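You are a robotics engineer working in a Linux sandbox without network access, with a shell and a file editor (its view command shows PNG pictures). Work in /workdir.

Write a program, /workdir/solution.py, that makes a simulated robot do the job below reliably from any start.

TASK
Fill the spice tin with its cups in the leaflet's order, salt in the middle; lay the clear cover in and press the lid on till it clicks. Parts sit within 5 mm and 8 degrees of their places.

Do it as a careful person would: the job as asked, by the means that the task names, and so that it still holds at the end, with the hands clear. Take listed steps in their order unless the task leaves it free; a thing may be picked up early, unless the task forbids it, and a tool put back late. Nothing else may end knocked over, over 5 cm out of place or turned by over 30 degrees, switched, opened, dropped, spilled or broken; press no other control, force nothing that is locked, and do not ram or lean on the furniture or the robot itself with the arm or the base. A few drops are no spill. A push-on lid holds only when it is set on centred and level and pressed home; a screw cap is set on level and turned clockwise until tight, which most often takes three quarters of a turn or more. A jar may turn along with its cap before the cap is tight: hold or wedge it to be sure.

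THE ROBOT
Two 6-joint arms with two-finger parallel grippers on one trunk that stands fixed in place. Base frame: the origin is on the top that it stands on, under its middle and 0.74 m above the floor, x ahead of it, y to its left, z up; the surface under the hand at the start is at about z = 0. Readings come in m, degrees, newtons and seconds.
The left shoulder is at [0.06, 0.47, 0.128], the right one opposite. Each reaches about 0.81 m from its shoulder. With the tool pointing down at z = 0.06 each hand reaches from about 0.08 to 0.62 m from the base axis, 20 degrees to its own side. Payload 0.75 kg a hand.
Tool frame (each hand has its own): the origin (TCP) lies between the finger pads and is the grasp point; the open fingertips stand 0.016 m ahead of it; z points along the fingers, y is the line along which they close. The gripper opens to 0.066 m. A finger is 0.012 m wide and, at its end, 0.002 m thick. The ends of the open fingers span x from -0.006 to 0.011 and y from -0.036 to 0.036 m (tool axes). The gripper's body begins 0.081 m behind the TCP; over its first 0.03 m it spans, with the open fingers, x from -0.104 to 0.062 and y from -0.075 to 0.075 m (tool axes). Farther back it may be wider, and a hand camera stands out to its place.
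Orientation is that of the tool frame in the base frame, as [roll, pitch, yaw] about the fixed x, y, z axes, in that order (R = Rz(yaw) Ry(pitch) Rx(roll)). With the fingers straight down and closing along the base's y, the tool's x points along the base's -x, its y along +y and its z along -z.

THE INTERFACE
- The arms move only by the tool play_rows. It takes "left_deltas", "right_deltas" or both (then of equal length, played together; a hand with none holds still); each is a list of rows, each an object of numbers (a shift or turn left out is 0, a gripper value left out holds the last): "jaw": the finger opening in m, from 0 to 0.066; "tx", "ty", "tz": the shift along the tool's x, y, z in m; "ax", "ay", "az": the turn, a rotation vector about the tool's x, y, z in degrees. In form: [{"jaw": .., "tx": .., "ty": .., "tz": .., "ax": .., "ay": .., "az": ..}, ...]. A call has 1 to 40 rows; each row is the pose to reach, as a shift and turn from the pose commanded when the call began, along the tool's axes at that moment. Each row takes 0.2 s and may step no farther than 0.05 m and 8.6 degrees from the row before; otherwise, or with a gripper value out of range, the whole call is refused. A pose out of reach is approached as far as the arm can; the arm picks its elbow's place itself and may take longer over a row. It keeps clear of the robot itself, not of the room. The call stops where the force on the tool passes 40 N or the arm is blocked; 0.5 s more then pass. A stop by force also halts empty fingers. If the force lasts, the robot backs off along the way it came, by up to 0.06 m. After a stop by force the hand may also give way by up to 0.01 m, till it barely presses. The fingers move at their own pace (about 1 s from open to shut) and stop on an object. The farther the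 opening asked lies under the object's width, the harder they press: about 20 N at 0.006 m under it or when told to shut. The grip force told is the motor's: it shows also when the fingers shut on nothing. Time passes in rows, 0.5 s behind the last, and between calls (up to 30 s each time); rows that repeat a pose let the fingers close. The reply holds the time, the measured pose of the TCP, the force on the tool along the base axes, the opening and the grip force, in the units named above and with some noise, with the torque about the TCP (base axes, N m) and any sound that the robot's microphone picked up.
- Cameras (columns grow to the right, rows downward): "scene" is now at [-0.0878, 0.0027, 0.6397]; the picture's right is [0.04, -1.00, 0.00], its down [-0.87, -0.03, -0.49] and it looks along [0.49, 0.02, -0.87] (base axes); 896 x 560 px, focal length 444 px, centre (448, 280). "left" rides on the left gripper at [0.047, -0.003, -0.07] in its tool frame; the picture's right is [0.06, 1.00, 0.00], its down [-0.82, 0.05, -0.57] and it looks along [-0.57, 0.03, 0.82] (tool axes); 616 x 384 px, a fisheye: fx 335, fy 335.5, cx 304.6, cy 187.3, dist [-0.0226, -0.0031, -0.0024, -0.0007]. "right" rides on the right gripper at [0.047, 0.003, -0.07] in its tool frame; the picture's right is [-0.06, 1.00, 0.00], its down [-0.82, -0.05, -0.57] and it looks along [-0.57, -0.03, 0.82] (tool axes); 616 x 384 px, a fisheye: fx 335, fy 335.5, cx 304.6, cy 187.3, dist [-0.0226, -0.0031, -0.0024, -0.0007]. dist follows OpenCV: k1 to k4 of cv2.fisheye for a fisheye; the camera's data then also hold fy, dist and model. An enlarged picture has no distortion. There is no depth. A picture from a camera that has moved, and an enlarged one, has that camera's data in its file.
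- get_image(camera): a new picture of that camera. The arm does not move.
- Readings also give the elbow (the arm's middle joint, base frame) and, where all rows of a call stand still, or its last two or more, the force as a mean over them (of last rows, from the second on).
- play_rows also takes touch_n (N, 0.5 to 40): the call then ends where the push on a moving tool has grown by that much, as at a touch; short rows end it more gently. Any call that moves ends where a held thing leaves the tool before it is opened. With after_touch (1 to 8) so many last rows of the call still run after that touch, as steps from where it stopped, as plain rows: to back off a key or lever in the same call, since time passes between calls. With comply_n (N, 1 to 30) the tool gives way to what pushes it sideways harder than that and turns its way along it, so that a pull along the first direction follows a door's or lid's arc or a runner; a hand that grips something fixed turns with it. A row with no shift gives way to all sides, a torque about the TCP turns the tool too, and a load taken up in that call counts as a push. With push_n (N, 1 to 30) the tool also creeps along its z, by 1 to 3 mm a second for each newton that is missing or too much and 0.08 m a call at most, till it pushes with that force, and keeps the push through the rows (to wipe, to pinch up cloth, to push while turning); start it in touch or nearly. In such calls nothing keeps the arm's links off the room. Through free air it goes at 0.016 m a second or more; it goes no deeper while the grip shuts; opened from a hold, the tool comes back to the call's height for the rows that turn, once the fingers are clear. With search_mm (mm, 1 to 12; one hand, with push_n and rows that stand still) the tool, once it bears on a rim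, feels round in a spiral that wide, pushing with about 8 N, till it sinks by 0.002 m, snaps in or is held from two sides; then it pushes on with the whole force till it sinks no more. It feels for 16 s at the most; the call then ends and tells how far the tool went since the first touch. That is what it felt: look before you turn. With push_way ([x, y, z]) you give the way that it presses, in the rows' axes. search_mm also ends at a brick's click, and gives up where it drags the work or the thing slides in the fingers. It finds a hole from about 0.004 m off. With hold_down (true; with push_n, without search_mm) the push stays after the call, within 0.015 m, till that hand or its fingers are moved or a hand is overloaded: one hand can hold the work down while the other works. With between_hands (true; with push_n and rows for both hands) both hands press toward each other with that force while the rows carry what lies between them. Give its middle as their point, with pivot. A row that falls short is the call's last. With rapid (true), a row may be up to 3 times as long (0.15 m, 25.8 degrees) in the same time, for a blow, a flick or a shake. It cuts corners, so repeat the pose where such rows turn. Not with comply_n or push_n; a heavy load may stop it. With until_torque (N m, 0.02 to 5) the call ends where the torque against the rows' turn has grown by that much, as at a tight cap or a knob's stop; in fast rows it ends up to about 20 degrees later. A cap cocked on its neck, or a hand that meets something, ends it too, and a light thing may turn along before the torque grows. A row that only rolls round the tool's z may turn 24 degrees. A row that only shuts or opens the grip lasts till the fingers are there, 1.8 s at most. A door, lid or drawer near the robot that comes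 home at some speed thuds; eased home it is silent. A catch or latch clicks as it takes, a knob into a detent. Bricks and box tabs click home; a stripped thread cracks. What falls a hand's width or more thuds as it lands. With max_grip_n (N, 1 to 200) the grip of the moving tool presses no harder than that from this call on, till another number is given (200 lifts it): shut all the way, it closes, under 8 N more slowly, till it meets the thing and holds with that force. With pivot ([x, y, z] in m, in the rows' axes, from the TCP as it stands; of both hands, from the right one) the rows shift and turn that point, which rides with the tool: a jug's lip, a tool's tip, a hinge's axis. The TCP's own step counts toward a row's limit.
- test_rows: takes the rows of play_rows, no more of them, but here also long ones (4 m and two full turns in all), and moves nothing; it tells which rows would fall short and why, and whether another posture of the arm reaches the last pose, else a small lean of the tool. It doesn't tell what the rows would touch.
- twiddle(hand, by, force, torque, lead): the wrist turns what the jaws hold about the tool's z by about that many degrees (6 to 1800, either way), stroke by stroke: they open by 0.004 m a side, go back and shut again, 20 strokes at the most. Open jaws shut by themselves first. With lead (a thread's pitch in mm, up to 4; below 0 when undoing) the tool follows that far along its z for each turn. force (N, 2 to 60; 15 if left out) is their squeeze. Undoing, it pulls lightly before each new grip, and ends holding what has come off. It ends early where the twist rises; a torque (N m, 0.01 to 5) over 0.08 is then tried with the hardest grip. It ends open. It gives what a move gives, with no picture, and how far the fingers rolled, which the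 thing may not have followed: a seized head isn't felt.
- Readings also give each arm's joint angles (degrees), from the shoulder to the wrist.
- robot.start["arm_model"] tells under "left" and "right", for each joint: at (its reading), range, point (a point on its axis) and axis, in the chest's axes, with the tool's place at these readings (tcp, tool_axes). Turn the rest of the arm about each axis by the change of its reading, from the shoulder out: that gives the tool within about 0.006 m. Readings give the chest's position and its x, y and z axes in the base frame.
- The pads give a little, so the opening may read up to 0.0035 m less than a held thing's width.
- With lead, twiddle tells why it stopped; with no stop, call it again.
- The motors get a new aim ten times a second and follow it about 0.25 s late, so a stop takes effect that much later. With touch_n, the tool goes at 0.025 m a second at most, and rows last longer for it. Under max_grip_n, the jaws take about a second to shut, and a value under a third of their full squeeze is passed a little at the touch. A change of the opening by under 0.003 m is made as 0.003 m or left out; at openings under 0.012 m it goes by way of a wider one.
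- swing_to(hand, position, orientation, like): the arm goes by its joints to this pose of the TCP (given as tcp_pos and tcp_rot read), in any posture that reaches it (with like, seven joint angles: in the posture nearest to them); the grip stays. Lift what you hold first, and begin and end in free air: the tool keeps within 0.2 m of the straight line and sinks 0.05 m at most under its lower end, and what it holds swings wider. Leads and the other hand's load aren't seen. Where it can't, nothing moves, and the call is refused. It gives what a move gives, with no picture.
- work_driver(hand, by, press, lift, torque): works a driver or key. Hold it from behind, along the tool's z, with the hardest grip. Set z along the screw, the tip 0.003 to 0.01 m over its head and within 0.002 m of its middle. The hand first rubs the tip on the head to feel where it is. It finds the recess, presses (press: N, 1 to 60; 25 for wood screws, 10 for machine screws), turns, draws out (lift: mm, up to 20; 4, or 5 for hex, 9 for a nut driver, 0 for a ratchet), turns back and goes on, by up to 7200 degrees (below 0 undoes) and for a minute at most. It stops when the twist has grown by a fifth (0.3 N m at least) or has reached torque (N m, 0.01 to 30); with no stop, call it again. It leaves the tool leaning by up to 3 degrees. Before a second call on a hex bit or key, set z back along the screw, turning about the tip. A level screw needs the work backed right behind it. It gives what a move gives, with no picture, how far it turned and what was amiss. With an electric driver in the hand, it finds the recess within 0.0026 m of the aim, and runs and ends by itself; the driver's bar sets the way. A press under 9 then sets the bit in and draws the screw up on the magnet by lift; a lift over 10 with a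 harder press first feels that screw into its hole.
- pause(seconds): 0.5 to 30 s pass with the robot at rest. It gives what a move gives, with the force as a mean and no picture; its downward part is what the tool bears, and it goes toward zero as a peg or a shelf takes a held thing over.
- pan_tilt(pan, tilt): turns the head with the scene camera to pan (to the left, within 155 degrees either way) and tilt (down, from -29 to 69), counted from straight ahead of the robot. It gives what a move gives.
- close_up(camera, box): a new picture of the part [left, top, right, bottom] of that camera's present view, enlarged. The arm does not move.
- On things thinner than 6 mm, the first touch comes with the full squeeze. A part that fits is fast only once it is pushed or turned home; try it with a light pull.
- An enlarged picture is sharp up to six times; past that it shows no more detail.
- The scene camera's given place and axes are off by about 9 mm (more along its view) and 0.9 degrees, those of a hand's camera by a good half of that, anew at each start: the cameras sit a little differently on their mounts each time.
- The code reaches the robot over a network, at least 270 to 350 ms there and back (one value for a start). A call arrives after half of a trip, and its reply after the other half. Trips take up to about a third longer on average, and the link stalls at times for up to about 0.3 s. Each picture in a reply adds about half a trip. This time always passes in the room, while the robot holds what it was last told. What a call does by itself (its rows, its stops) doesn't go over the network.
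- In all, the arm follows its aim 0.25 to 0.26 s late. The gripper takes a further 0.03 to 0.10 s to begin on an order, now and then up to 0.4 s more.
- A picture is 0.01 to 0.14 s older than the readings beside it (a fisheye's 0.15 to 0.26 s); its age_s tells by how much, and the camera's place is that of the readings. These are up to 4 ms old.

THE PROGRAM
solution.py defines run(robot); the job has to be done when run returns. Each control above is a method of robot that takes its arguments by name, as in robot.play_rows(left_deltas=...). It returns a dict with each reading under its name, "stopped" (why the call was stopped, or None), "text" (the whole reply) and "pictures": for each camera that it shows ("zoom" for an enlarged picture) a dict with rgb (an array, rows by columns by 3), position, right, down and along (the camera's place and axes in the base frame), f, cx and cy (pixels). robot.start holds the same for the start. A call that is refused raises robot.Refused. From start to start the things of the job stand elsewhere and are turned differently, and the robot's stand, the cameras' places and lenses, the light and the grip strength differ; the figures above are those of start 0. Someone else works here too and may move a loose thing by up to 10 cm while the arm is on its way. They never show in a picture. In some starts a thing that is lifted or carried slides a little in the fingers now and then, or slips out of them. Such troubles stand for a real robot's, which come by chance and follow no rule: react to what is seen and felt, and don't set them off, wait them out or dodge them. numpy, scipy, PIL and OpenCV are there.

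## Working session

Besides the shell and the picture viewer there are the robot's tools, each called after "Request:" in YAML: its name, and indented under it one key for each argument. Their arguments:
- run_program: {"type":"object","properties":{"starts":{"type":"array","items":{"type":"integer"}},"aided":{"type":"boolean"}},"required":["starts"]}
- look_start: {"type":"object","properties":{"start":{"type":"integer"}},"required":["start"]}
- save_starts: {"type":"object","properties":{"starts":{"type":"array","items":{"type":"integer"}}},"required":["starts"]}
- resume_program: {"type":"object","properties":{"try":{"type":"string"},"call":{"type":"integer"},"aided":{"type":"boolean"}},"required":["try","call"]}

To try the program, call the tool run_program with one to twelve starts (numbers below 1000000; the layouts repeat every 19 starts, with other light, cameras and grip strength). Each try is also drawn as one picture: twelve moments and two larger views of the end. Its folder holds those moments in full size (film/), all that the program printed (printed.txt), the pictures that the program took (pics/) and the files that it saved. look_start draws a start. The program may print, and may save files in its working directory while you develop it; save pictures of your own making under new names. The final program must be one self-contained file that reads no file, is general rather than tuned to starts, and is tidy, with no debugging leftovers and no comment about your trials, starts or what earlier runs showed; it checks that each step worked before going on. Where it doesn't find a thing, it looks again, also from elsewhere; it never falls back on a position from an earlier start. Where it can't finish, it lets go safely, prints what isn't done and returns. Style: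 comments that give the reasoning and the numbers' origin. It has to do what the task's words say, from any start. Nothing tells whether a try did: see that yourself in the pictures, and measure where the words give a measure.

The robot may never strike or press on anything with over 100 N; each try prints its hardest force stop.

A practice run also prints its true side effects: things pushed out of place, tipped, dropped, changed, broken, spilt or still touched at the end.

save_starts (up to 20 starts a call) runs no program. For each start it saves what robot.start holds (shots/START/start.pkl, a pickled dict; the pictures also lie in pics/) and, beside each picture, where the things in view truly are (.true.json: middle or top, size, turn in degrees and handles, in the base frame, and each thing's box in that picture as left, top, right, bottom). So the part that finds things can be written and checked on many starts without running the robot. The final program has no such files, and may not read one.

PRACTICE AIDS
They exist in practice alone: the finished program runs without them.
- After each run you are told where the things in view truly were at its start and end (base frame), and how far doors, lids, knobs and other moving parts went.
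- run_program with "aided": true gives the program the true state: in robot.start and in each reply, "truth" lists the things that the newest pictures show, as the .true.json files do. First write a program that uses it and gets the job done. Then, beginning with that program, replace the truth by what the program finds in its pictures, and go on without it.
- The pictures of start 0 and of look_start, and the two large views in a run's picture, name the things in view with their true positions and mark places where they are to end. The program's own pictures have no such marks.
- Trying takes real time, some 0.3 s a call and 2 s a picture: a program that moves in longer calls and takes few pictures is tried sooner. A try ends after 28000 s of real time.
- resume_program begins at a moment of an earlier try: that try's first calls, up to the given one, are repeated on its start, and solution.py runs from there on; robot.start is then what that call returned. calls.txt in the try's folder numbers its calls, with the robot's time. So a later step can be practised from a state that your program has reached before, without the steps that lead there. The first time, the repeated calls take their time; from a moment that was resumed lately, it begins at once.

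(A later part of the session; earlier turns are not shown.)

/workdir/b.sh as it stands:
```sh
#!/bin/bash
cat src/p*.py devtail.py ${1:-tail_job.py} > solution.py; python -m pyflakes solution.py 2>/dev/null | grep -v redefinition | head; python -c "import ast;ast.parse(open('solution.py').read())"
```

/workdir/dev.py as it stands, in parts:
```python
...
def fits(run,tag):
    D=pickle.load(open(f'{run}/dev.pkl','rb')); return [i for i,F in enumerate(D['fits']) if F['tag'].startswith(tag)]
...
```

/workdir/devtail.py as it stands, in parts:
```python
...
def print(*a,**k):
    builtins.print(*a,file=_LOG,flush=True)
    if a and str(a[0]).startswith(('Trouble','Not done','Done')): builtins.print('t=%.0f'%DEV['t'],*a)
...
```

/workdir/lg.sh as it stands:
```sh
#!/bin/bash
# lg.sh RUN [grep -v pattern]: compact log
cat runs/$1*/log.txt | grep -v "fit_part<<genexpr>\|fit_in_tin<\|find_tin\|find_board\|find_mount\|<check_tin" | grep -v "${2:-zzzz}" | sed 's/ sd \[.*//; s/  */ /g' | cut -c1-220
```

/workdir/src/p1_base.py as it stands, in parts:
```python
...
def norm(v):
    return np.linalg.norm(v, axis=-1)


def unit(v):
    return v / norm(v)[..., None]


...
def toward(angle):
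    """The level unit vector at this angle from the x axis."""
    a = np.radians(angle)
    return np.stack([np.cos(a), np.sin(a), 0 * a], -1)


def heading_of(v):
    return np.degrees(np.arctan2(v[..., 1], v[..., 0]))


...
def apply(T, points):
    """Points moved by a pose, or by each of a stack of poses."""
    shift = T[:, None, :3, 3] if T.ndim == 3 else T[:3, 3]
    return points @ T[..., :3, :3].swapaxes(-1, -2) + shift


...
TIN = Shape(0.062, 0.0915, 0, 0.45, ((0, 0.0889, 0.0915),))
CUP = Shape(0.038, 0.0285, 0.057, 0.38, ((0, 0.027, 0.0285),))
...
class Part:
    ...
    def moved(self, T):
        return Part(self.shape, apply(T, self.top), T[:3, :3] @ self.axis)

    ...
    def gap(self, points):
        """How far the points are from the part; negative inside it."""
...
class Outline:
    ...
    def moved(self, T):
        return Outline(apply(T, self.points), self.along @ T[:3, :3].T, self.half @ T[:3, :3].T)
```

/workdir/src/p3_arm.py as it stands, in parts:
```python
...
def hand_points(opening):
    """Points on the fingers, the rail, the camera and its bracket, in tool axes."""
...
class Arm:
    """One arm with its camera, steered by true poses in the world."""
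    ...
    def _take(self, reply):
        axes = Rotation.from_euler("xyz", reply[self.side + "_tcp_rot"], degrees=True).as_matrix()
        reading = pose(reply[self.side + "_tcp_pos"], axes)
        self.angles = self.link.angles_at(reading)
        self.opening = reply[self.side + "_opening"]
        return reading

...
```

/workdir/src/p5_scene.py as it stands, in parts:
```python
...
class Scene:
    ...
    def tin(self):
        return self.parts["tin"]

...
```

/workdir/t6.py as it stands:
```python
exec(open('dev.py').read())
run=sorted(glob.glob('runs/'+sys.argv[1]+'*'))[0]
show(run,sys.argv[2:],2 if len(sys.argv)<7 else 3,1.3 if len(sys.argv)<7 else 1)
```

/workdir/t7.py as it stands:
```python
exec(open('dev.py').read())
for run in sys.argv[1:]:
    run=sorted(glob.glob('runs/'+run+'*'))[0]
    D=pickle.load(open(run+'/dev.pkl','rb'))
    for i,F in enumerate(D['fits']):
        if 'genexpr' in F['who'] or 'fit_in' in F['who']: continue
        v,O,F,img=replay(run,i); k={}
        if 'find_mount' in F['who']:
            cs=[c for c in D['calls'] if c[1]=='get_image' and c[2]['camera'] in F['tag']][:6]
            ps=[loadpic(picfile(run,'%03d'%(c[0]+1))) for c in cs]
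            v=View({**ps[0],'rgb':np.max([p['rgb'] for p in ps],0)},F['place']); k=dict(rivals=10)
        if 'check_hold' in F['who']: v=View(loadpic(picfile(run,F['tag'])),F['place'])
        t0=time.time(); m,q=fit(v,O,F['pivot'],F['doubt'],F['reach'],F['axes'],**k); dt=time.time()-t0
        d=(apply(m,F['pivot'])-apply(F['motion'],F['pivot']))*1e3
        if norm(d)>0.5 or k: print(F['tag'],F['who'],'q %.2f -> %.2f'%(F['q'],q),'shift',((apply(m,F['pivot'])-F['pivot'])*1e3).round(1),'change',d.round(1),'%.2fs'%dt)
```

```bash
cd /workdir && ./lg.sh 017 "step\|fit \|held" | cut -c1-260 | head -120
```

```text
CAL left 6 miss 0.4 [ 0.3 -0.5 0.2 0.1 -0.2 0.8] [10.1 -4.9 4.2] [1.4 2.6 2.4] [0. 0.3 0.3]
CAL right 6 miss 0.3 [-0.7 -0. -0. 0.3 3.4 -0.9] [18.7 -1.5 -0.5] [ 2.3 1.4 11.9] [-0.1 0.4 0.4]
salt right Grip(lean=10, ahead=0, depth=0.015) 140.0 0.19805953467479398
left 0.0017263430995302365
 TRUE tin [ 0.32 -0.005 0.043] | salt r0 a0.0 z35 t0
 SEEN salt r0.2 a104.3 z54.0 t0
oregano right Grip(lean=20, ahead=0, depth=0.015) 150.0 0.6771775172601604
left 6.986029792938053e-05
 TRUE tin [ 0.32 -0.005 0.043] | salt r1 a90.0 z35 t0 | oreg r60 a91.9 z35 t0
 SEEN salt r0.3 a104.1 z54.0 t0 | oreg r60.7 a91.3 z54.0 t0
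chilli right Grip(lean=20, ahead=0, depth=0.01) 35.0 1.9598504955785816
left 0.000723610269280868
 TRUE tin [ 0.321 -0.004 0.043] | salt r0 a0.0 z35 t0 | chil r59 a31.8 z35 t0 | oreg r60 a92.9 z35 t0
 SEEN salt r0.3 a94.6 z54.0 t0 | oreg r60.6 a91.7 z54.0 t0 | chil r59.3 a30.7 z54.0 t0
turmeric left Grip(lean=20, ahead=0, depth=0.01) -105.0 1.7476252451928063
left 8.209050338554846e-05
 TRUE tin [ 0.322 -0.004 0.043] | salt r0 a0.0 z35 t0 | turm r59 a-29.6 z35 t0 | chil r58 a31.0 z35 t0 | oreg r60 a92.9 z35 t0
 SEEN salt r0.3 a107.0 z54.0 t0 | oreg r60.6 a91.6 z54.0 t0 | chil r59.2 a30.5 z54.0 t0 | turm r59.5 a-29.9 z54.0 t0
cumin right Grip(lean=-15, ahead=0, depth=0.01) 160.0 2.459616146407174
left 0.00020680202406068993
 TRUE tin [ 0.322 -0.005 0.043] | salt r0 a0.0 z35 t0 | turm r59 a-28.3 z35 t0 | chil r58 a31.0 z35 t0 | oreg r60 a92.9 z35 t0 | cumi r60 a-91.0 z35 t0
 SEEN salt r0.3 a113.2 z54.0 t0 | oreg r60.6 a91.8 z54.0 t0 | chil r59.1 a30.7 z54.0 t0 | turm r59.6 a-29.4 z54.0 t0 | cumi r60.4 a-91.7 z54.0 t0
peppercorn left Grip(lean=15, ahead=0, depth=0.0065) -150.0 2.8445800082930788
left -0.0005455236835496813
 TRUE tin [ 0.322 -0.005 0.043] | salt r0 a0.0 z35 t0 | turm r60 a-29.1 z35 t0 | chil r58 a31.0 z35 t0 | oreg r60 a92.9 z35 t0 | pepp r60 a-148.7 z35 t0 | cumi r60 a-91.0 z35 t0
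 SEEN salt r0.3 a119.7 z54.0 t0 | oreg r60.6 a91.8 z54.0 t0 | chil r59.1 a30.7 z54.0 t0 | turm r59.6 a-29.4 z54.0 t0 | cumi r60.4 a-91.7 z54.0 t0 | pepp r60.3 a-149.9 z54.0 t0
coriander left Grip(lean=20, ahead=0, depth=0.0065) -60.0 4.791917692638157
left 0.00864219870806434
Trouble: the coriander cup caught on something on its way in
salt left Grip(lean=10, ahead=0.003, depth=0.0055) -150.0 9.341614869805095
Trouble: the fingers did not get down round the salt
coriander left Grip(lean=0, ahead=-0.003, depth=0.0055) -115.0 2.999999999929286
left 0.0002758305330816946
 TRUE tin [0.315 0.004 0.043] | salt r3 a-108.4 z35 t0 | turm r61 a-29.5 z35 t0 | chil r60 a31.3 z35 t0 | oreg r60 a91.9 z35 t0 | cori r59 a150.4 z35 t0 | pepp r60 a-145.2 z35 t0 | cumi r60 a-89.0 z35 t0
 SEEN salt r3.1 a-123.2 z54.0 t0 | oreg r60.8 a91.7 z54.0 t0 | chil r59.8 a30.8 z54.0 t0 | turm r60.4 a-30.2 z54.0 t0 | cumi r60.5 a-90.5 z54.0 t0 | pepp r60.6 a-146.6 z54.0 t0 | cori r60.0 a149.6 z54.0 t0
peppercorn right Grip(lean=-5, ahead=-0.003, depth=0.0055) 25.0 5.537553319987683
left 0.0006029925916575182
 TRUE tin [0.315 0.004 0.043] | salt r3 a-108.4 z35 t0 | turm r61 a-29.5 z35 t0 | chil r60 a31.3 z35 t0 | oreg r60 a91.9 z35 t0 | cori r59 a150.4 z35 t0 | pepp r60 a-148.7 z35 t0 | cumi r60 a-88.1 z35 t0
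 SEEN salt r3.1 a-123.3 z54.0 t0 | oreg r60.8 a91.8 z54.0 t0 | chil r59.8 a30.8 z54.0 t0 | turm r60.4 a-30.2 z54.0 t0 | cumi r60.5 a-89.8 z54.0 t0 | cori r60.1 a149.5 z54.0 t0 | pepp r60.3 a-149.9 z54.0 t0
cover left Grip(lean=0, ahead=0, depth=0.0055) -85.0 1.081860692653935
Trouble: the cover is not where it was
cover left Grip(lean=0, ahead=0, depth=0.0055) -95.0 1.08213285726151
left -8.401626490601305e-05
lid right Grip(lean=5, ahead=0, depth=0.0055) -20.0 0.05610500798273127
left 0.003527137801700525
10 [-0.0004 0.0007 -0.0044] t: 733.8
left_tcp_pos: [0.298, 0.4743, 0.2109]
left_tcp_rot: [-179.9, 1.0, -179.2]
left_ft_force: [-0.1, -0.1, -0.6]
left_mean force: [0.49, -0.07, 0.0]
left_moment: [0.01, 0.0, 0.04]
left_opening: 0.0362
left_gripper_force: 0.1
left_joint angles: [-1.2, -23.4, 0.0, 116.6, 0.1, 86.0, -0.4]
left_elbow: [-0.0049, 0.4691, 0.4269]
right_tcp_pos: [0.3098, 0.0159, 0.1141]
right_tcp_rot: [-178.9, 8.4, -105.3]
right_ft_force: [-2.5, -5.7, 9.3]
right_mean force: [-2.33, -5.12, 9.46]
right_moment: [-0.07, 0.0, 0.0]
right_opening: 0.0272
right_gripper_force: 20.3
right_joint angles: [62.6, 34.4, 0.0, 61.4, 0.6, 75.8, -12.3]
right_elbow: [0.161, -0.276, 0.3419]
right joints allow a turn about the tool's z of: [180.0, -160.0]
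chest position: [0.0001, -0.0001, 0.128]
chest axes: [[1.0, 0.0, 0.0001], [0.0, 1.0, 0.0], [-0.0001, 0.0, 1.0]]
head pan, tilt: [0.0, 57.0]
 [421] heard: snap
20 [ 0.0003 0.0038 -0.014 ] t: 737.0
left_tcp_pos: [0.298, 0.4744, 0.211]
left_tcp_rot: [-179.9, 1.0, -179.2]
left_ft_force: [0.3, 0.1, 0.4]
left_mean force: [0.35, 0.0, 0.08]
left_moment: [0.02, 0.0, 0.02]
left_opening: 0.0362
left_gripper_force: 0.0
left_joint angles: [-1.2, -23.5, 0.0, 116.6, 0.1, 86.0, -0.4]
left_elbow: [-0.0049, 0.4691, 0.4269]
right_tcp_pos: [0.3104, 0.0189, 0.1048]
right_tcp_rot: [-178.7, 9.4, -105.3]
right_ft_force: [-1.7, -3.7, 16.2]
right_mean force: [-2.72, -4.3, 15.77]
right_moment: [-0.23, 0.13, 0.02]
right_opening: 0.0272
right_gripper_force: 19.9
right_joint angles: [62.6, 34.5, 0.0, 63.1, 0.7, 73.0, -12.2]
right_elbow: [0.161, -0.276, 0.3419]
right joints allow a turn about the tool's z of: [180.0, -160.0]
chest position: [0.0001, -0.0001, 0.128]
chest axes: [[1.0, 0.0, 0.0002], [0.0, 1.0, 0.0], [-0.0002, 0.0, 1.0]]
head pan, tilt: [0.0, 57.0]
heard: snap
30 [ 0.001 0.0049 -0.0217] t: 740.3
left_tcp_pos: [0.298, 0.4744, 0.211]
left_tcp_rot: [-179.9, 1.0, -179.2]
left_ft_force: [0.9, -0.3, 0.0]
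left_mean force: [0.18, 0.05, 0.04]
left_moment: [0.02, 0.01, 0.02]
left_opening: 0.0362
left_gripper_force: 0.0
left_joint angles: [-1.2, -23.5, 0.0, 116.6, 0.1, 86.0, -0.4]
left_elbow: [-0.0049, 0.4691, 0.4269]
right_tcp_pos: [0.3111, 0.02, 0.0972]
right_tcp_rot: [-178.5, 10.3, -105.2]
right_ft_force: [-2.4, -6.5, 29.2]
right_mean force: [-2.84, -5.58, 26.35]
right_moment: [-0.5, 0.6, 0.08]
right_opening: 0.0243
right_gripper_force: 20.0
right_joint angles: [62.6, 34.4, 0.0, 64.9, 0.8, 70.3, -12.3]
right_elbow: [0.1601, -0.2759, 0.342]
right joints allow a turn about the tool's z of: [180.0, -160.0]
chest position: [0.0001, -0.0001, 0.128]
chest axes: [[1.0, 0.0, 0.0003], [0.0, 1.0, 0.0], [-0.0003, 0.0, 1.0]]
head pan, tilt: [0.0, 57.0]
 [423] right hand out of reach, approached as far as the arm can: row 1 (row 1: the arm can't take that pose from this posture; short by 0.0 m and 4.0 degrees)
Trouble: the right arm stayed 66 mm short of its goal
Trouble: the right arm stayed 66 mm short of its goal
```

View /workdir/runs/017_start0/film.png

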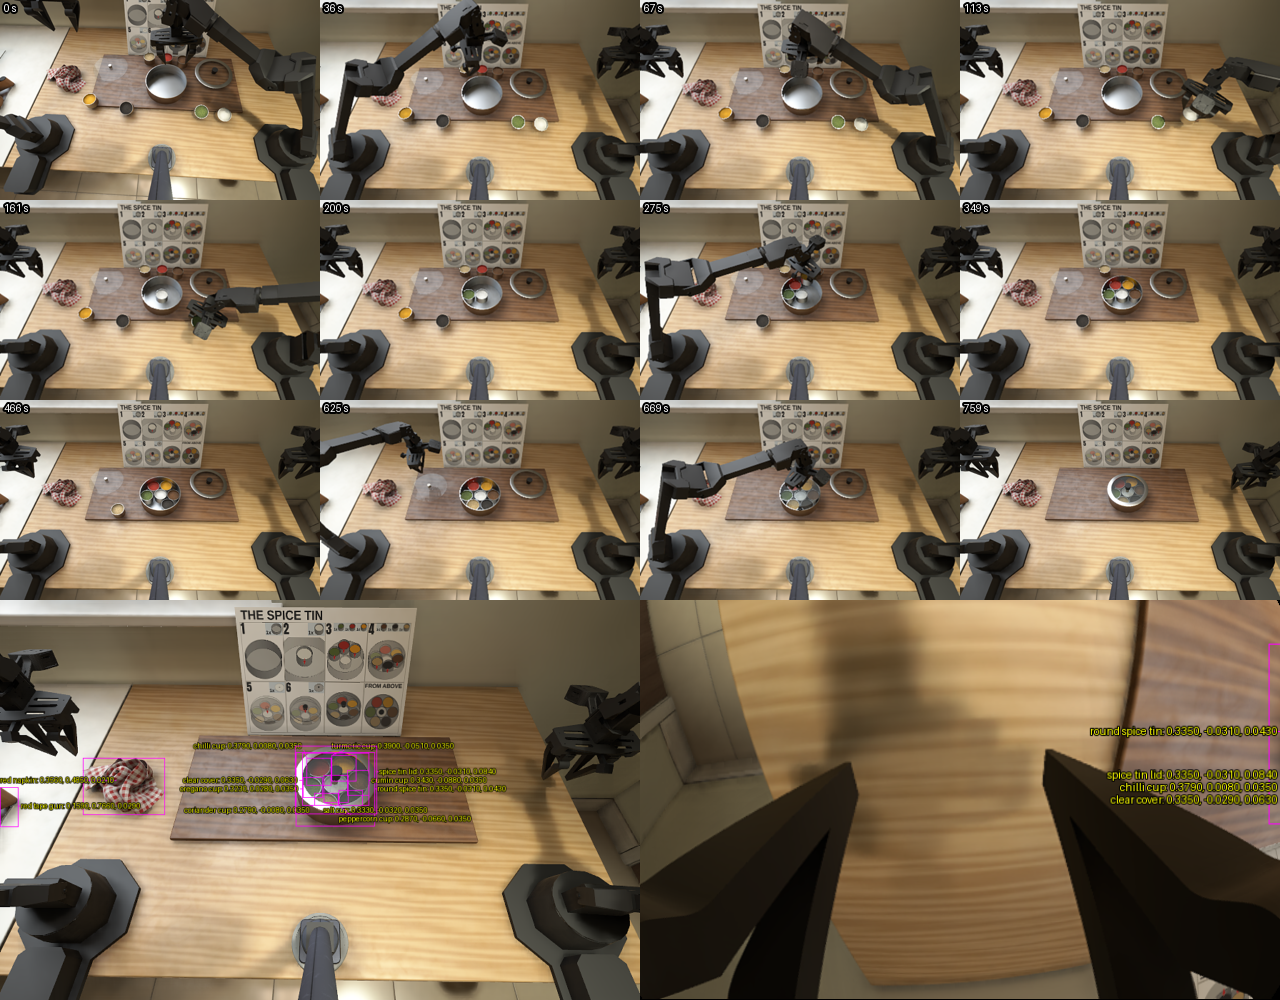

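```bash
cd /workdir && ./lg.sh 017 | awk '/^coriander left Grip\(lean=20/,/^coriander left Grip\(lean=0/' | sed 's/ way.*bend/ b/' | cut -c1-150; ./lg.sh 017 | awk '/^cover left/,/^10 /' | sed 's/ way.*bend/ b/' | cut -c1-150
```

```text
coriander left Grip(lean=20, ahead=0, depth=0.0065) -60.0 4.791917692638157
 fit 221_left fit_part<sight q 0.50 shift [-3.7 3. 0.4] turn [0.1 0.3 0. ]
 step[221] z 88.1 err r,t,z [0. 1.2 0.4] rot [-0.1 0.1 -0. ] b 64
 fit 223_left fit_part<sight q 0.55 shift [-0.3 -0.2 0.1] turn [ 0.3 -0. 0. ]
 step[223] z 64.1 err r,t,z [-0.3 -1.8 -0.5] rot [ 0.1 0.1 -0.1] b 64
 step[224] z 57.3 err r,t,z [-0.5 -1. -0.4] rot [ 0.1 0.2 -0.2] b 64
 step[225] z 54.5 err r,t,z [ 0.1 0.9 -0.4] rot [-0.2 0. 0.1] b 64
 step[227] z 74.9 err r,t,z [-0.3 1. -4.9] rot [0.2 0.3 0. ] b 62
 fit 229_left check_hold<_c q 0.60 shift [1.7 1.2 0.7] turn [ 0.4 -0. -0.5]
 held coriander [2.4 0.1 3.6] axis [-20.3 -0.1] op 0.0563
 fit 232_left check_hold<_c q 0.68 shift [-0. -0. -0.1] turn [0.1 0. 0.1]
 held coriander [2.4 0.1 3.7] axis [-20.3 0. ] op 0.0563
 fit 232_left sight_tin<bring q 0.75 shift [ 1.7 -1.4 0.7] turn [-0.1 0. 0.3]
 step[232] z 112.4 err r,t,z [ 0.2 1.1 -2.8] rot [ 0.2 0.4 -0.2] b 59
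 step[233] z 106.1 err r,t,z [ 1.3 1.2 -0.5] rot [-0.1 -0.1 -0.1] b 61
 step[234] z 103.6 err r,t,z [-0. 0.2 -0.5] rot [-0.1 0. -0. ] b 62
 fit 236_left check_hold<_c q 0.71 shift [ 0.1 -0. 0. ] turn [-0. -0.1 -0. ]
 held coriander [2.4 0.1 3.7] axis [-20.4 -0.1] op 0.0563
 fit 236_left sight_tin<bring q 0.73 shift [ 1.6 -1.2 1.1] turn [-0.2 -0. 0.4]
 step[236] z 104.7 err r,t,z [-1. -0.2 0.3] rot [-0. -0.1 -0.1] b 63
 step[237] z 105.7 err r,t,z [-0.5 -1.9 1.2] rot [ 0.2 -0.2 -0.1] b 63
 step[238] z 106.1 err r,t,z [-0.2 -1.7 1.6] rot [ 0.2 -0.3 0.1] b 63
 step[239] z 104.0 err r,t,z [-0.3 0.5 -0.5] rot [-0. 0. -0.] b 62
 step[240] z 91.6 err r,t,z [ 0.6 0.9 -0.4] rot [ 0.1 -0.1 0.1] b 64
 step[241] z 81.9 err r,t,z [2.5 1. 2.3] rot [ 0. -0.7 0.3] b 65
 step[242] z 72.5 err r,t,z [1.4 2.3 2.6] rot [-0. -0.2 0.5] b 66
 step[243] z 70.6 err r,t,z [2.5 1.5 6.9] rot [-0.4 -0.8 0.5] b 66
 step[244] z 69.6 err r,t,z [2.4 1. 6.4] rot [-0.4 -0.6 0.3] b 66
 step[245] z 69.1 err r,t,z [2.6 0.7 6.2] rot [-0.4 -0.6 0.3] b 66
 step[246] z 68.8 err r,t,z [3. 0.6 6.1] rot [-0.3 -0.7 0.3] b 66
 step[247] z 68.6 err r,t,z [2.8 0.7 6. ] rot [-0.2 -0.8 0.6] b 66
left 0.00864219870806434
Trouble: the coriander cup caught on something on its way in
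 step[248] z 122.6 err r,t,z [ -5.6 -1.5 -21.7] rot [ 1.2 2.6 -1.4] b 59
 [250] heard: thud / stopped in row 4 (left hand): the held thing left the tool; the commanded pose is now the measured one
Trouble: the left arm was stopped: stopped in row 4 (left hand): the held thing left the tool; the commanded pose is now the measured one
 step[251] z 140.5 err r,t,z [0.2 0.5 0.9] rot [-0.1 -0.3 0.1] b 113
 step[252] z 174.3 err r,t,z [ 1.3 -0.4 1.1] rot [-0. -0.1 -0. ] b 110
salt left Grip(lean=10, ahead=0.003, depth=0.0055) -150.0 9.341614869805095
 fit 266_left fit_part<sight q 0.55 shift [ 1. -0.6 0.5] turn [0.2 0.6 0. ]
 step[265] z 97.2 err r,t,z [2.3 1.8 2.3] rot [ 0.1 -0.5 0.3] b 44
 fit 268_left fit_part<sight q 0.55 shift [-0.1 0.2 0.2] turn [0.1 0.5 0. ]
 step[267] z 75.0 err r,t,z [1.5 2.2 3.4] rot [ 0.1 -0.3 0.2] b 47
 step[268] z 70.7 err r,t,z [1.7 1.8 5.8] rot [-0.2 -0.6 0.1] b 48
 step[269] z 70.4 err r,t,z [1.9 0.1 6.8] rot [-0.1 -0.8 -0. ] b 48
 step[270] z 69.8 err r,t,z [ 1.6 -2.8 6.3] rot [ 0.1 -0.9 -0.5] b 48
 step[271] z 69.7 err r,t,z [ 1.6 -2.9 6.3] rot [-0. -0.9 -0.6] b 48
Trouble: the fingers did not get down round the salt
 step[272] z 78.2 err r,t,z [ -4.2 1.7 -16.2] rot [0.3 1.9 0.1] b 46
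 step[273] z 106.5 err r,t,z [-1.6 0.5 -6.2] rot [0.1 0.8 0.5] b 41
coriander left Grip(lean=0, ahead=-0.003, depth=0.0055) -115.0 2.999999999929286
cover left Grip(lean=0, ahead=0, depth=0.0055) -85.0 1.081860692653935
 fit 352_left fit_part<sight q 0.11 shift [-0.8 0.6 2.3] turn [1.4 1.7 0. ]
Trouble: the cover is not where it was
 step[350] z 129.7 err r,t,z [-0.3 0.6 0.5] rot [-0. 0.1 -0.1] b 81
 step[351] z 165.5 err r,t,z [0.2 0.4 0.9] rot [-0. -0.1 0.1] b 76
cover left Grip(lean=0, ahead=0, depth=0.0055) -95.0 1.08213285726151
 fit 368_left fit_part<sight q 0.55 shift [ 0.7 1.9 -4.9] turn [0.2 0.4 0. ]
 step[365] z 74.5 err r,t,z [2.3 1.2 2.4] rot [-0.1 -0.5 -0.2] b 94
 fit 370_left fit_part<sight q 0.61 shift [-0.1 0. 1.2] turn [0.2 0.2 0. ]
 step[367] z 50.8 err r,t,z [0.5 1.1 1.8] rot [-0.1 -0.5 0.2] b 96
 step[368] z 42.8 err r,t,z [ 0.8 -0.3 0.8] rot [-0.1 0.1 0.2] b 96
 step[369] z 38.8 err r,t,z [ 0.9 -0.4 0.6] rot [-0.1 -0. 0.2] b 97
 step[371] z 60.0 err r,t,z [-2.8 -1.1 -3.5] rot [0.1 0.5 0. ] b 95
 fit 376_left check_hold<_c q 0.40 shift [ 0.6 -0.2 -1.2] turn [ 0.7 0.8 -0. ]
 held cover [3.5 0.1 6.9] axis [-0.5 0.9] op 0.015
 fit 379_left check_hold<_c q 0.46 shift [0.4 0.5 1. ] turn [-0.9 -0.1 -0. ]
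 held cover [4.2 0.1 5.9] axis [0.1 0.3] op 0.015
 fit 379_left sight_tin<bring q 0.72 shift [ 1.1 -0.1 0.8] turn [0. 0.3 0.2]
 step[376] z 116.4 err r,t,z [0.6 2.6 3.6] rot [ 0.2 -0.5 0. ] b 43
 step[377] z 108.8 err r,t,z [ 0.4 -1. -0.1] rot [ 0.1 -0. 0. ] b 43
 step[378] z 105.6 err r,t,z [ 0.7 -1. -0.1] rot [ 0. 0. -0.1] b 44
 fit 383_left check_hold<_c q 0.52 shift [-1.7 -2.5 -4.1] turn [ 3.7 -1.7 0. ]
 held cover [ 0.8 0.2 10. ] axis [-3.9 1. ] op 0.015
 fit 383_left sight_tin<bring q 0.72 shift [ 0.9 -0.3 1.2] turn [0. 0.2 0.2]
 step[380] z 107.9 err r,t,z [ 0.9 0.9 -2.3] rot [0.1 0.2 0.2] b 48
 step[381] z 109.3 err r,t,z [ 0.4 -0.2 -0.9] rot [-0.2 0.1 -0. ] b 48
 step[382] z 100.7 err r,t,z [-0.6 -0.2 3.4] rot [-0. -0.2 -0.2] b 50
 step[383] z 90.1 err r,t,z [-1. -0.5 1.4] rot [ 0.1 -0.1 -0.2] b 52
 step[384] z 84.2 err r,t,z [-1. -0.8 -0.9] rot [ 0. 0.4 -0.1] b 52
 step[385] z 83.1 err r,t,z [ 0.1 -1. -0.1] rot [-0. 0. -0.] b 52
left -8.401626490601305e-05
 step[387] z 102.8 err r,t,z [-0.1 3. -3. ] rot [-0.3 0.3 0.4] b 50
 step[388] z 136.3 err r,t,z [ 1.1 0.7 -1.4] rot [-0.1 -0.1 -0.1] b 45
lid right Grip(lean=5, ahead=0, depth=0.0055) -20.0 0.05610500798273127
 fit 398_right fit_part<sight q 0.69 shift [ 3.9 0.4 -5.1] turn [-0.2 -0.4 0. ]
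 step[395] z 87.2 err r,t,z [ 2.3 0.5 -0.9] rot [-0.3 -0.2 0.2] b 88
 fit 400_right fit_part<sight q 0.56 shift [-0.5 0.1 0.1] turn [ 0.1 -0.4 0. ]
 step[397] z 63.7 err r,t,z [2.1 0.6 0.2] rot [ 0.1 -0.1 0.2] b 90
 step[398] z 55.8 err r,t,z [-0. 0.5 -0.8] rot [-0.1 0. -0.1] b 91
 step[399] z 52.7 err r,t,z [-0.1 0.5 -0.8] rot [-0.1 0. -0.1] b 91
 step[401] z 71.7 err r,t,z [-2.8 -0.4 -4.7] rot [-0.1 0.7 -0.1] b 90
 fit 406_right check_hold<_c q 0.51 shift [-0.5 -0.3 0.2] turn [ 0.2 -1. 0. ]
 held lid [ 2.9 -0.2 3.4] axis [-4.1 -0.6] op 0.0272
 fit 409_right check_hold<_c q 0.54 shift [ 0.1 0.5 -0.2] turn [-0.7 -0.1 -0. ]
 held lid [ 2.3 -0.2 3.6] axis [-4.8 -0.3] op 0.0272
 fit 409_right sight_tin<bring q 0.68 shift [-0. -0.8 0.3] turn [ 0.3 0.4 -0.2]
 step[406] z 118.0 err r,t,z [-0.7 2.7 -5.8] rot [0.1 0.5 0.3] b 49
 step[407] z 117.8 err r,t,z [ 0.2 3. -1.3] rot [-0. 0.1 0.3] b 49
 step[408] z 118.0 err r,t,z [ 0.2 0.1 -1.1] rot [-0. 0.1 -0. ] b 49
 fit 413_right check_hold<_c q 0.53 shift [-0.1 0.1 -4.3] turn [0.4 0.1 0. ]
 held lid [ 2.7 -0.1 7.9] axis [-4.4 -0.5] op 0.0272
 fit 413_right sight_tin<bring q 0.65 shift [ 0.2 -1.2 0.6] turn [ 0.2 0.3 -0.2]
 step[410] z 124.9 err r,t,z [-0.6 -1.4 1.2] rot [ 0.1 0. -0. ] b 48
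 step[411] z 128.7 err r,t,z [ 1.1 -1.6 5. ] rot [-0. -0.4 -0.1] b 47
 step[412] z 123.8 err r,t,z [ 0.3 -1. 0.1] rot [-0.1 -0.2 -0.1] b 48
 step[413] z 124.7 err r,t,z [-0.8 -0.8 1. ] rot [-0.1 0.1 -0.1] b 48
 step[414] z 125.4 err r,t,z [-0.3 0.3 1.8] rot [ 0. -0.1 0.2] b 48
 step[415] z 120.4 err r,t,z [0.3 0.7 0.9] rot [ 0.1 -0.4 0.2] b 49
 step[416] z 112.5 err r,t,z [ 0.2 0.8 -1.9] rot [0.1 0.5 0.2] b 49
 step[417] z 112.6 err r,t,z [0.2 0.7 3.9] rot [ 0. -0.2 0.1] b 50
 step[418] z 112.5 err r,t,z [0.1 0.7 3.8] rot [ 0. -0.7 0.1] b 50
 step[419] z 112.2 err r,t,z [0.1 0.7 3.5] rot [ 0. -0.6 -0.1] b 50
left 0.003527137801700525
10 [-0.0004 0.0007 -0.0044] t: 733.8
```

```bash
cd /workdir && rm -f pics/a.png; python t6.py 017 352 370 379 383 400 409 413 406 368;  python - <<'E'
import pickle
D=pickle.load(open('/workdir/runs/017_start0/dev.pkl','rb'))
last=None
for c in D['calls'][340:]:
    r=c[3]; s='left' if c[0]<392 else 'right'
    tr=[(t['name'][-5:],t['centre'],t['tilt']) for t in r.get('truth') or [] if t['name'][-5:] in (('cover',) if c[0]<392 else ('n lid','e tin'))]
    if tr!=last: print(c[0],c[1],r.get('t'),r.get(s+'_tcp_pos'),r.get(s+'_opening'),r.get(s+'_gripper_force'),tr)
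    last=tr
E
```

```text
341 play_rows 607.5 [0.2987, 0.4741, 0.2109] 0.0605 0.1 [('cover', [0.429, 0.279, 0.021], 0)]
348 play_rows 625.2 [0.4297, 0.2746, 0.1045] 0.0355 0.0 [('cover', [0.388, 0.256, 0.021], 0)]
349 get_image None None None None [('cover', [0.377, 0.25, 0.021], 0)]
370 play_rows 658.7 [0.3786, 0.2458, 0.0384] 0.015 19.8 [('cover', [0.379, 0.25, 0.021], 0)]
371 play_rows 660.4 [0.3755, 0.2466, 0.0599] 0.015 19.5 [('cover', [0.376, 0.25, 0.042], 0)]
373 play_rows 663.1 [0.377, 0.2442, 0.1259] 0.015 20.0 [('cover', [0.377, 0.247, 0.108], 1)]
374 play_rows 667.0 [0.3156, 0.0014, 0.1309] 0.015 20.5 [('cover', [0.318, 0.004, 0.112], 1)]
376 play_rows 669.2 [0.3171, 0.0006, 0.1177] 0.015 19.7 [('cover', [0.319, 0.003, 0.099], 1)]
377 play_rows 670.6 [0.3134, -0.001, 0.1101] 0.015 20.1 [('cover', [0.316, 0.002, 0.091], 0)]
378 play_rows 671.7 [0.3132, -0.0013, 0.1069] 0.015 20.5 [('cover', [0.316, 0.002, 0.088], 0)]
380 play_rows 673.6 [0.3169, 0.0027, 0.1092] 0.015 19.9 [('cover', [0.319, 0.005, 0.09], 4)]
381 play_rows 674.7 [0.3156, 0.0026, 0.1106] 0.015 20.7 [('cover', [0.317, 0.004, 0.092], 4)]
382 play_rows 676.0 [0.3152, 0.0033, 0.102] 0.015 20.0 [('cover', [0.317, 0.005, 0.083], 4)]
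383 play_rows 677.2 [0.3148, 0.0034, 0.0914] 0.015 20.3 [('cover', [0.317, 0.005, 0.073], 4)]
384 play_rows 678.2 [0.3146, 0.0033, 0.0855] 0.0154 20.1 [('cover', [0.316, 0.006, 0.067], 3)]
385 play_rows 679.2 [0.315, 0.0022, 0.0844] 0.0154 20.2 [('cover', [0.317, 0.004, 0.066], 2)]
386 play_rows 680.5 [0.317, 0.0028, 0.0822] 0.0362 0.1 [('cover', [0.317, 0.004, 0.063], 0)]
392 play_rows 693.0 [0.3028, -0.4669, 0.2106] 0.048 0.1 [('e tin', [0.315, 0.004, 0.043], 0), ('n lid', [0.413, -0.237, 0.029], 0)]
400 play_rows 705.1 [0.4113, -0.2298, 0.0529] 0.0272 19.9 [('e tin', [0.315, 0.004, 0.043], 0), ('n lid', [0.413, -0.238, 0.029], 0)]
401 play_rows 706.8 [0.4094, -0.2319, 0.073] 0.0272 19.9 [('e tin', [0.315, 0.004, 0.043], 0), ('n lid', [0.411, -0.239, 0.049], 1)]
403 play_rows 709.4 [0.4098, -0.2307, 0.1358] 0.0272 19.8 [('e tin', [0.315, 0.004, 0.043], 0), ('n lid', [0.411, -0.238, 0.112], 1)]
404 play_rows 714.7 [0.3083, 0.0168, 0.1362] 0.0272 19.9 [('e tin', [0.315, 0.004, 0.043], 0), ('n lid', [0.314, 0.005, 0.112], 1)]
406 play_rows 716.9 [0.3066, 0.0163, 0.1197] 0.0272 19.9 [('e tin', [0.315, 0.004, 0.043], 0), ('n lid', [0.312, 0.005, 0.091], 1)]
407 play_rows 717.9 [0.3073, 0.0171, 0.1196] 0.0272 19.9 [('e tin', [0.315, 0.004, 0.043], 0), ('n lid', [0.313, 0.006, 0.091], 1)]
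408 play_rows 719.0 [0.31, 0.0157, 0.1198] 0.0272 19.8 [('e tin', [0.315, 0.004, 0.043], 0), ('n lid', [0.316, 0.005, 0.091], 0)]
409 get_image None None None None [('e tin', [0.315, 0.004, 0.043], 0), ('n lid', [0.316, 0.004, 0.091], 0)]
410 play_rows 720.9 [0.3112, 0.014, 0.1266] 0.0272 19.8 [('e tin', [0.315, 0.004, 0.043], 0), ('n lid', [0.317, 0.003, 0.098], 0)]
411 play_rows 722.0 [0.3122, 0.0154, 0.1305] 0.0272 20.2 [('e tin', [0.315, 0.004, 0.043], 0), ('n lid', [0.318, 0.004, 0.101], 0)]
412 play_rows 723.1 [0.3113, 0.015, 0.1256] 0.0272 20.1 [('e tin', [0.315, 0.004, 0.043], 0), ('n lid', [0.317, 0.004, 0.096], 0)]
413 play_rows 724.1 [0.3106, 0.0141, 0.1264] 0.0272 20.0 [('e tin', [0.315, 0.004, 0.043], 0), ('n lid', [0.316, 0.003, 0.097], 0)]
414 play_rows 725.2 [0.3098, 0.015, 0.1272] 0.0272 20.2 [('e tin', [0.315, 0.004, 0.043], 0), ('n lid', [0.316, 0.004, 0.098], 0)]
415 play_rows 726.3 [0.3097, 0.0158, 0.1222] 0.0272 20.6 [('e tin', [0.315, 0.004, 0.043], 0), ('n lid', [0.316, 0.005, 0.093], 0)]
416 play_rows 727.4 [0.3096, 0.0157, 0.1141] 0.0272 20.5 [('e tin', [0.315, 0.004, 0.043], 0), ('n lid', [0.316, 0.004, 0.085], 0)]
420 play_rows 733.8 [0.3098, 0.0159, 0.1141] 0.0272 20.3 [('e tin', [0.316, 0.004, 0.043], 0), ('n lid', [0.316, 0.005, 0.085], 0)]
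421 play_rows 737.0 [0.3104, 0.0189, 0.1048] 0.0272 19.9 [('e tin', [0.316, 0.004, 0.043], 0), ('n lid', [0.316, 0.004, 0.084], 0)]
423 play_rows 743.0 [0.3127, 0.0203, 0.0979] 0.0483 0.0 [('e tin', [0.316, 0.005, 0.043], 0), ('n lid', [0.316, 0.005, 0.084], 0)]
426 play_rows 752.9 [0.303, -0.4705, 0.145] 0.0483 0.0 [('e tin', [0.335, -0.031, 0.043], 0), ('n lid', [0.335, -0.031, 0.084], 0)]
```

View /workdir/pics/a.png

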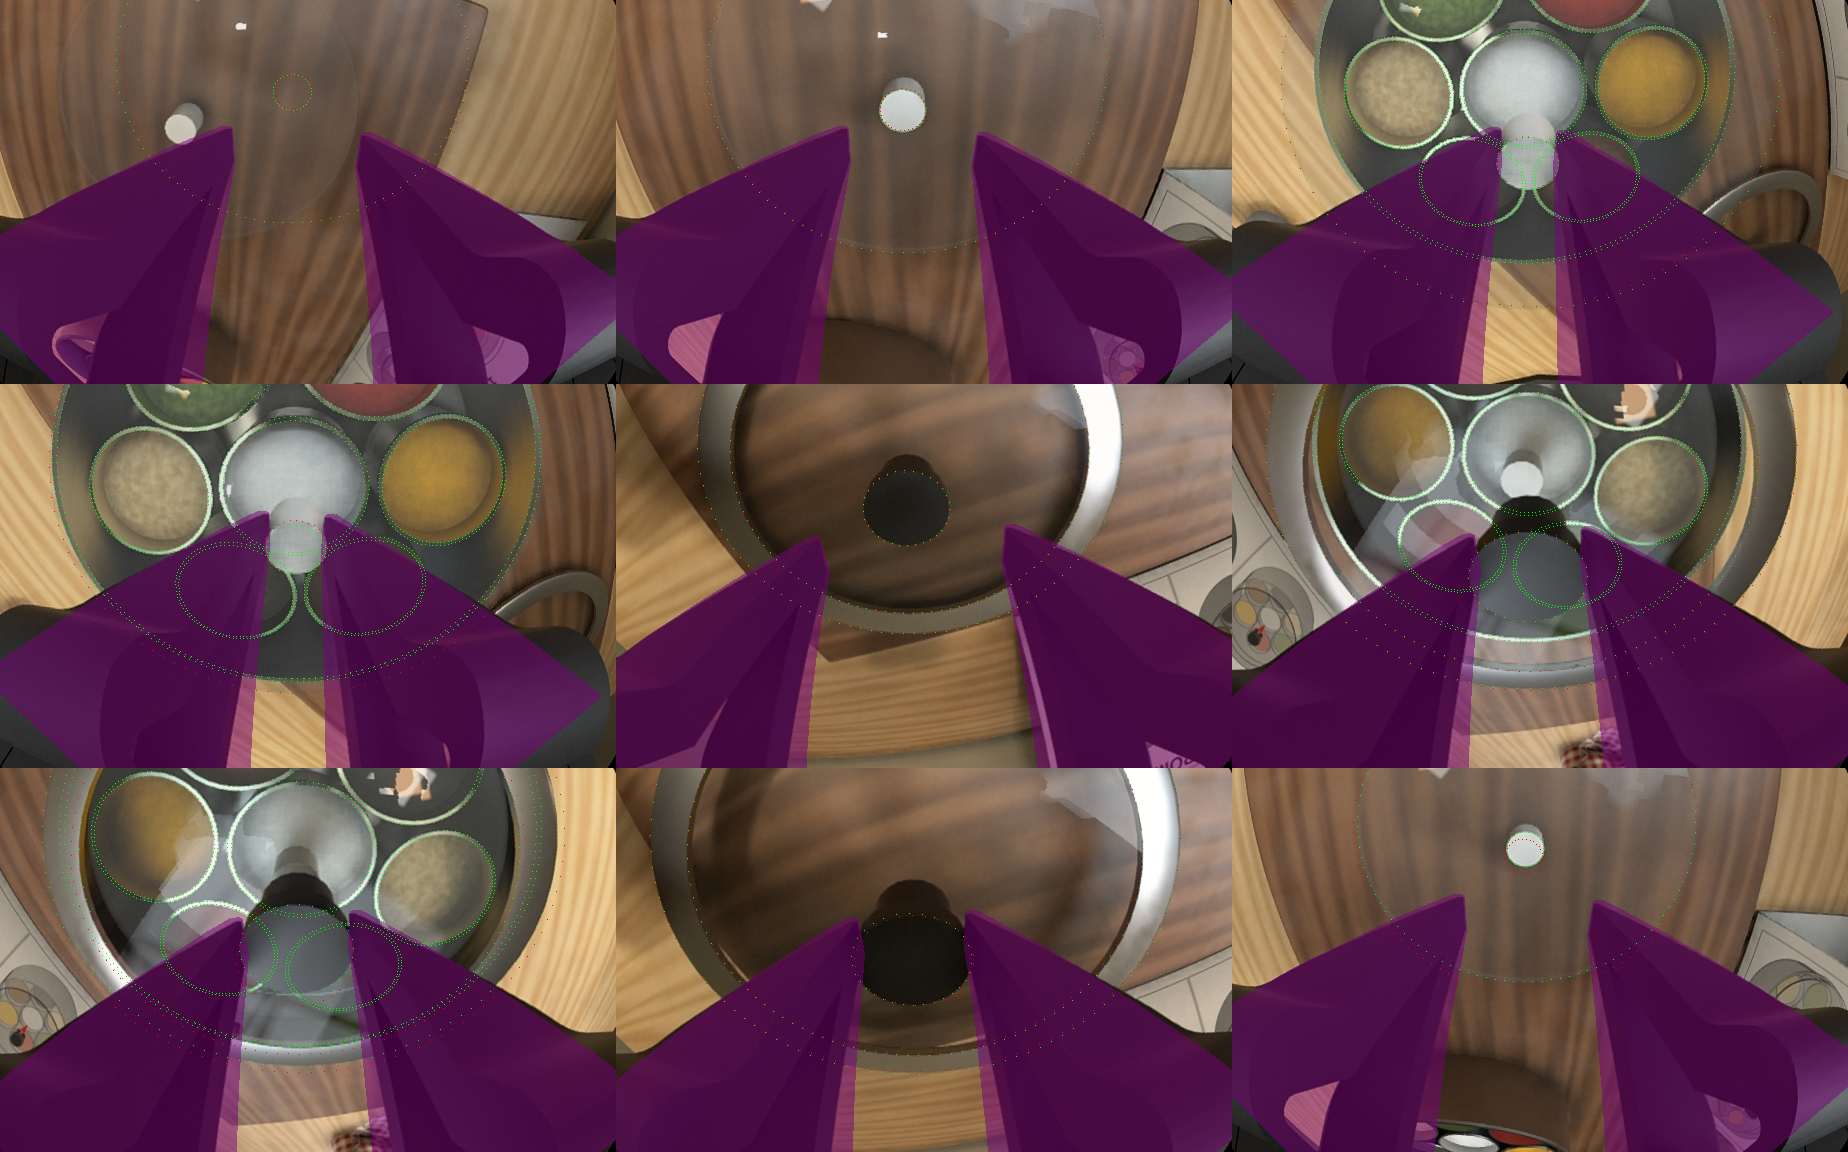

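```bash
cd /workdir
cat > t8.py <<'E'
exec(open('dev.py').read())
run='runs/017_start0'
D=pickle.load(open(run+'/dev.pkl','rb'))
class R: start=pickle.load(open('shots/0/start.pkl','rb'))
arm=Arm(R,'left'); arm.offsets=np.array([0.3,-0.5,0.2,0.1,-0.2,0.8]); arm.shift=np.array([10.1,-4.9,4.2])*1e-3
F=D['fits'][fits(run,'236')[1]]; print(F['who'])
P=apply(F['motion'],F['outline'][0]); tin=Part(TIN,P[:192].mean(0),Z); print(tin.top)
S={n:Part(CUP,tin.top+r*toward(a)*1e-3-0.02*Z,Z) for n,r,a in (('salt',.3,120),('oreg',60.6,91.8),('pepp',60.3,-149.9))}; S['tin']=tin
held=Part(CUP,np.array([2.4,0.1,3.7])*1e-3,unit(np.array([-np.radians(20.4),0,-0.935])))
for c in D['calls'][235:249]:
    if c[1]!='play_rows': continue
    arm._take(c[3]); T=arm.pose; cup=held.moved(T)
    pts=apply(T,hand_points(0.057)); 
    print(c[0],'head %.0f'%heading_of(-T[:3,0]),'cup',((cup.top-tin.top)*1e3).round(1),'r %.1f a %.1f'%(norm((cup.top-tin.top)[:2])*1e3,heading_of(cup.top-tin.top)),'tips z %.1f'%(pts[:,2].min()*1e3),{n:round(p.gap(pts).min()*1e3,1) for n,p in S.items()},c[3]['left_ft_force'],[(t['centre'],t['tilt']) for t in c[3]['truth'] if t['name'][:4] in('cori','roun')])
E
python t8.py
```

```text
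sight_tin<bring
[ 0.336  -0.0099  0.0752]
236 head -150 cup [-53.6  30.1  24.9] r 61.5 a 150.7 tips z 86.4 {'salt': np.float64(32.3), 'oreg': np.float64(48.2), 'pepp': np.float64(32.5), 'tin': np.float64(11.1)} [2.3, -3.9, -1.2] [([0.322, -0.005, 0.043], 0), ([0.269, 0.023, 0.08], 0)]
237 head -150 cup [-54.7  28.8  25.9] r 61.8 a 152.2 tips z 87.3 {'salt': np.float64(33.6), 'oreg': np.float64(49.7), 'pepp': np.float64(33.1), 'tin': np.float64(12.1)} [-2.0, 0.3, -2.7] [([0.322, -0.005, 0.043], 0), ([0.268, 0.022, 0.081], 0)]
238 head -150 cup [-54.4  28.7  26.3] r 61.5 a 152.2 tips z 87.6 {'salt': np.float64(33.9), 'oreg': np.float64(49.7), 'pepp': np.float64(33.6), 'tin': np.float64(12.4)} [0.9, -1.0, -1.1] [([0.322, -0.005, 0.043], 0), ([0.269, 0.022, 0.081], 0)]
239 head -150 cup [-52.6  29.9  24.2] r 60.5 a 150.4 tips z 85.7 {'salt': np.float64(31.3), 'oreg': np.float64(47.1), 'pepp': np.float64(31.8), 'tin': np.float64(10.5)} [-1.9, 2.7, -0.8] [([0.322, -0.005, 0.043], 0), ([0.27, 0.023, 0.079], 0)]
240 head -150 cup [-51.8  29.4  11.8] r 59.6 a 150.4 tips z 73.2 {'salt': np.float64(19.2), 'oreg': np.float64(39.4), 'pepp': np.float64(20.3), 'tin': np.float64(0.8)} [0.0, -0.8, 0.6] [([0.322, -0.005, 0.043], 0), ([0.271, 0.023, 0.067], 0)]
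241 head -150 cup [-50.6  27.8   2.1] r 57.8 a 151.2 tips z 63.2 {'salt': np.float64(10.0), 'oreg': np.float64(33.4), 'pepp': np.float64(12.1), 'tin': np.float64(-1.2)} [1.2, -2.2, 3.3] [([0.322, -0.005, 0.043], 0), ([0.273, 0.021, 0.057], 1)]
242 head -150 cup [-50.2  29.5  -7.3] r 58.3 a 149.5 tips z 54.0 {'salt': np.float64(3.2), 'oreg': np.float64(28.6), 'pepp': np.float64(3.5), 'tin': np.float64(-1.2)} [3.2, -2.7, 3.4] [([0.318, -0.002, 0.043], 0), ([0.273, 0.023, 0.048], 0)]
243 head -150 cup [-50.2  28.1  -9.2] r 57.5 a 150.8 tips z 51.8 {'salt': np.float64(2.0), 'oreg': np.float64(27.4), 'pepp': np.float64(1.5), 'tin': np.float64(-1.1)} [3.9, -1.8, 13.3] [([0.318, -0.002, 0.043], 0), ([0.273, 0.021, 0.046], 1)]
244 head -150 cup [-50.7  27.9 -10.2] r 57.9 a 151.2 tips z 50.9 {'salt': np.float64(1.9), 'oreg': np.float64(27.3), 'pepp': np.float64(0.3), 'tin': np.float64(-1.2)} [2.0, -1.3, 15.6] [([0.318, -0.002, 0.043], 0), ([0.273, 0.021, 0.045], 1)]
245 head -150 cup [-50.8  27.6 -10.7] r 57.9 a 151.5 tips z 50.4 {'salt': np.float64(1.5), 'oreg': np.float64(27.2), 'pepp': np.float64(-0.2), 'tin': np.float64(-1.3)} [5.1, -3.3, 18.3] [([0.318, -0.002, 0.043], 0), ([0.273, 0.021, 0.044], 1)]
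246 head -150 cup [-50.7  27.2 -11. ] r 57.6 a 151.8 tips z 50.1 {'salt': np.float64(1.3), 'oreg': np.float64(26.9), 'pepp': np.float64(-0.4), 'tin': np.float64(-1.1)} [4.9, -3.6, 19.4] [([0.318, -0.002, 0.043], 0), ([0.273, 0.021, 0.044], 1)]
247 head -150 cup [-50.7  27.4 -11.2] r 57.7 a 151.6 tips z 49.8 {'salt': np.float64(1.1), 'oreg': np.float64(27.0), 'pepp': np.float64(-0.4), 'tin': np.float64(-1.1)} [5.1, -3.2, 21.8] [([0.318, -0.001, 0.043], 0), ([0.273, 0.021, 0.044], 1)]
248 head -150 cup [-55.   31.4  42.9] r 63.4 a 150.3 tips z 103.4 {'salt': np.float64(49.2), 'oreg': np.float64(60.7), 'pepp': np.float64(49.1), 'tin': np.float64(30.1)} [0.7, -0.2, -2.6] [([0.316, 0.003, 0.043], 0), ([0.268, 0.026, 0.098], 2)]
249 head -90 cup [-83.4 193.1  64.8] r 210.3 a 113.4 tips z 126.1 {'salt': np.float64(179.3), 'oreg': np.float64(129.1), 'pepp': np.float64(200.8), 'tin': np.float64(114.3)} [1.8, -2.1, -0.4] [([0.316, 0.003, 0.043], 0), ([0.241, 0.186, 0.118], 1)]
```

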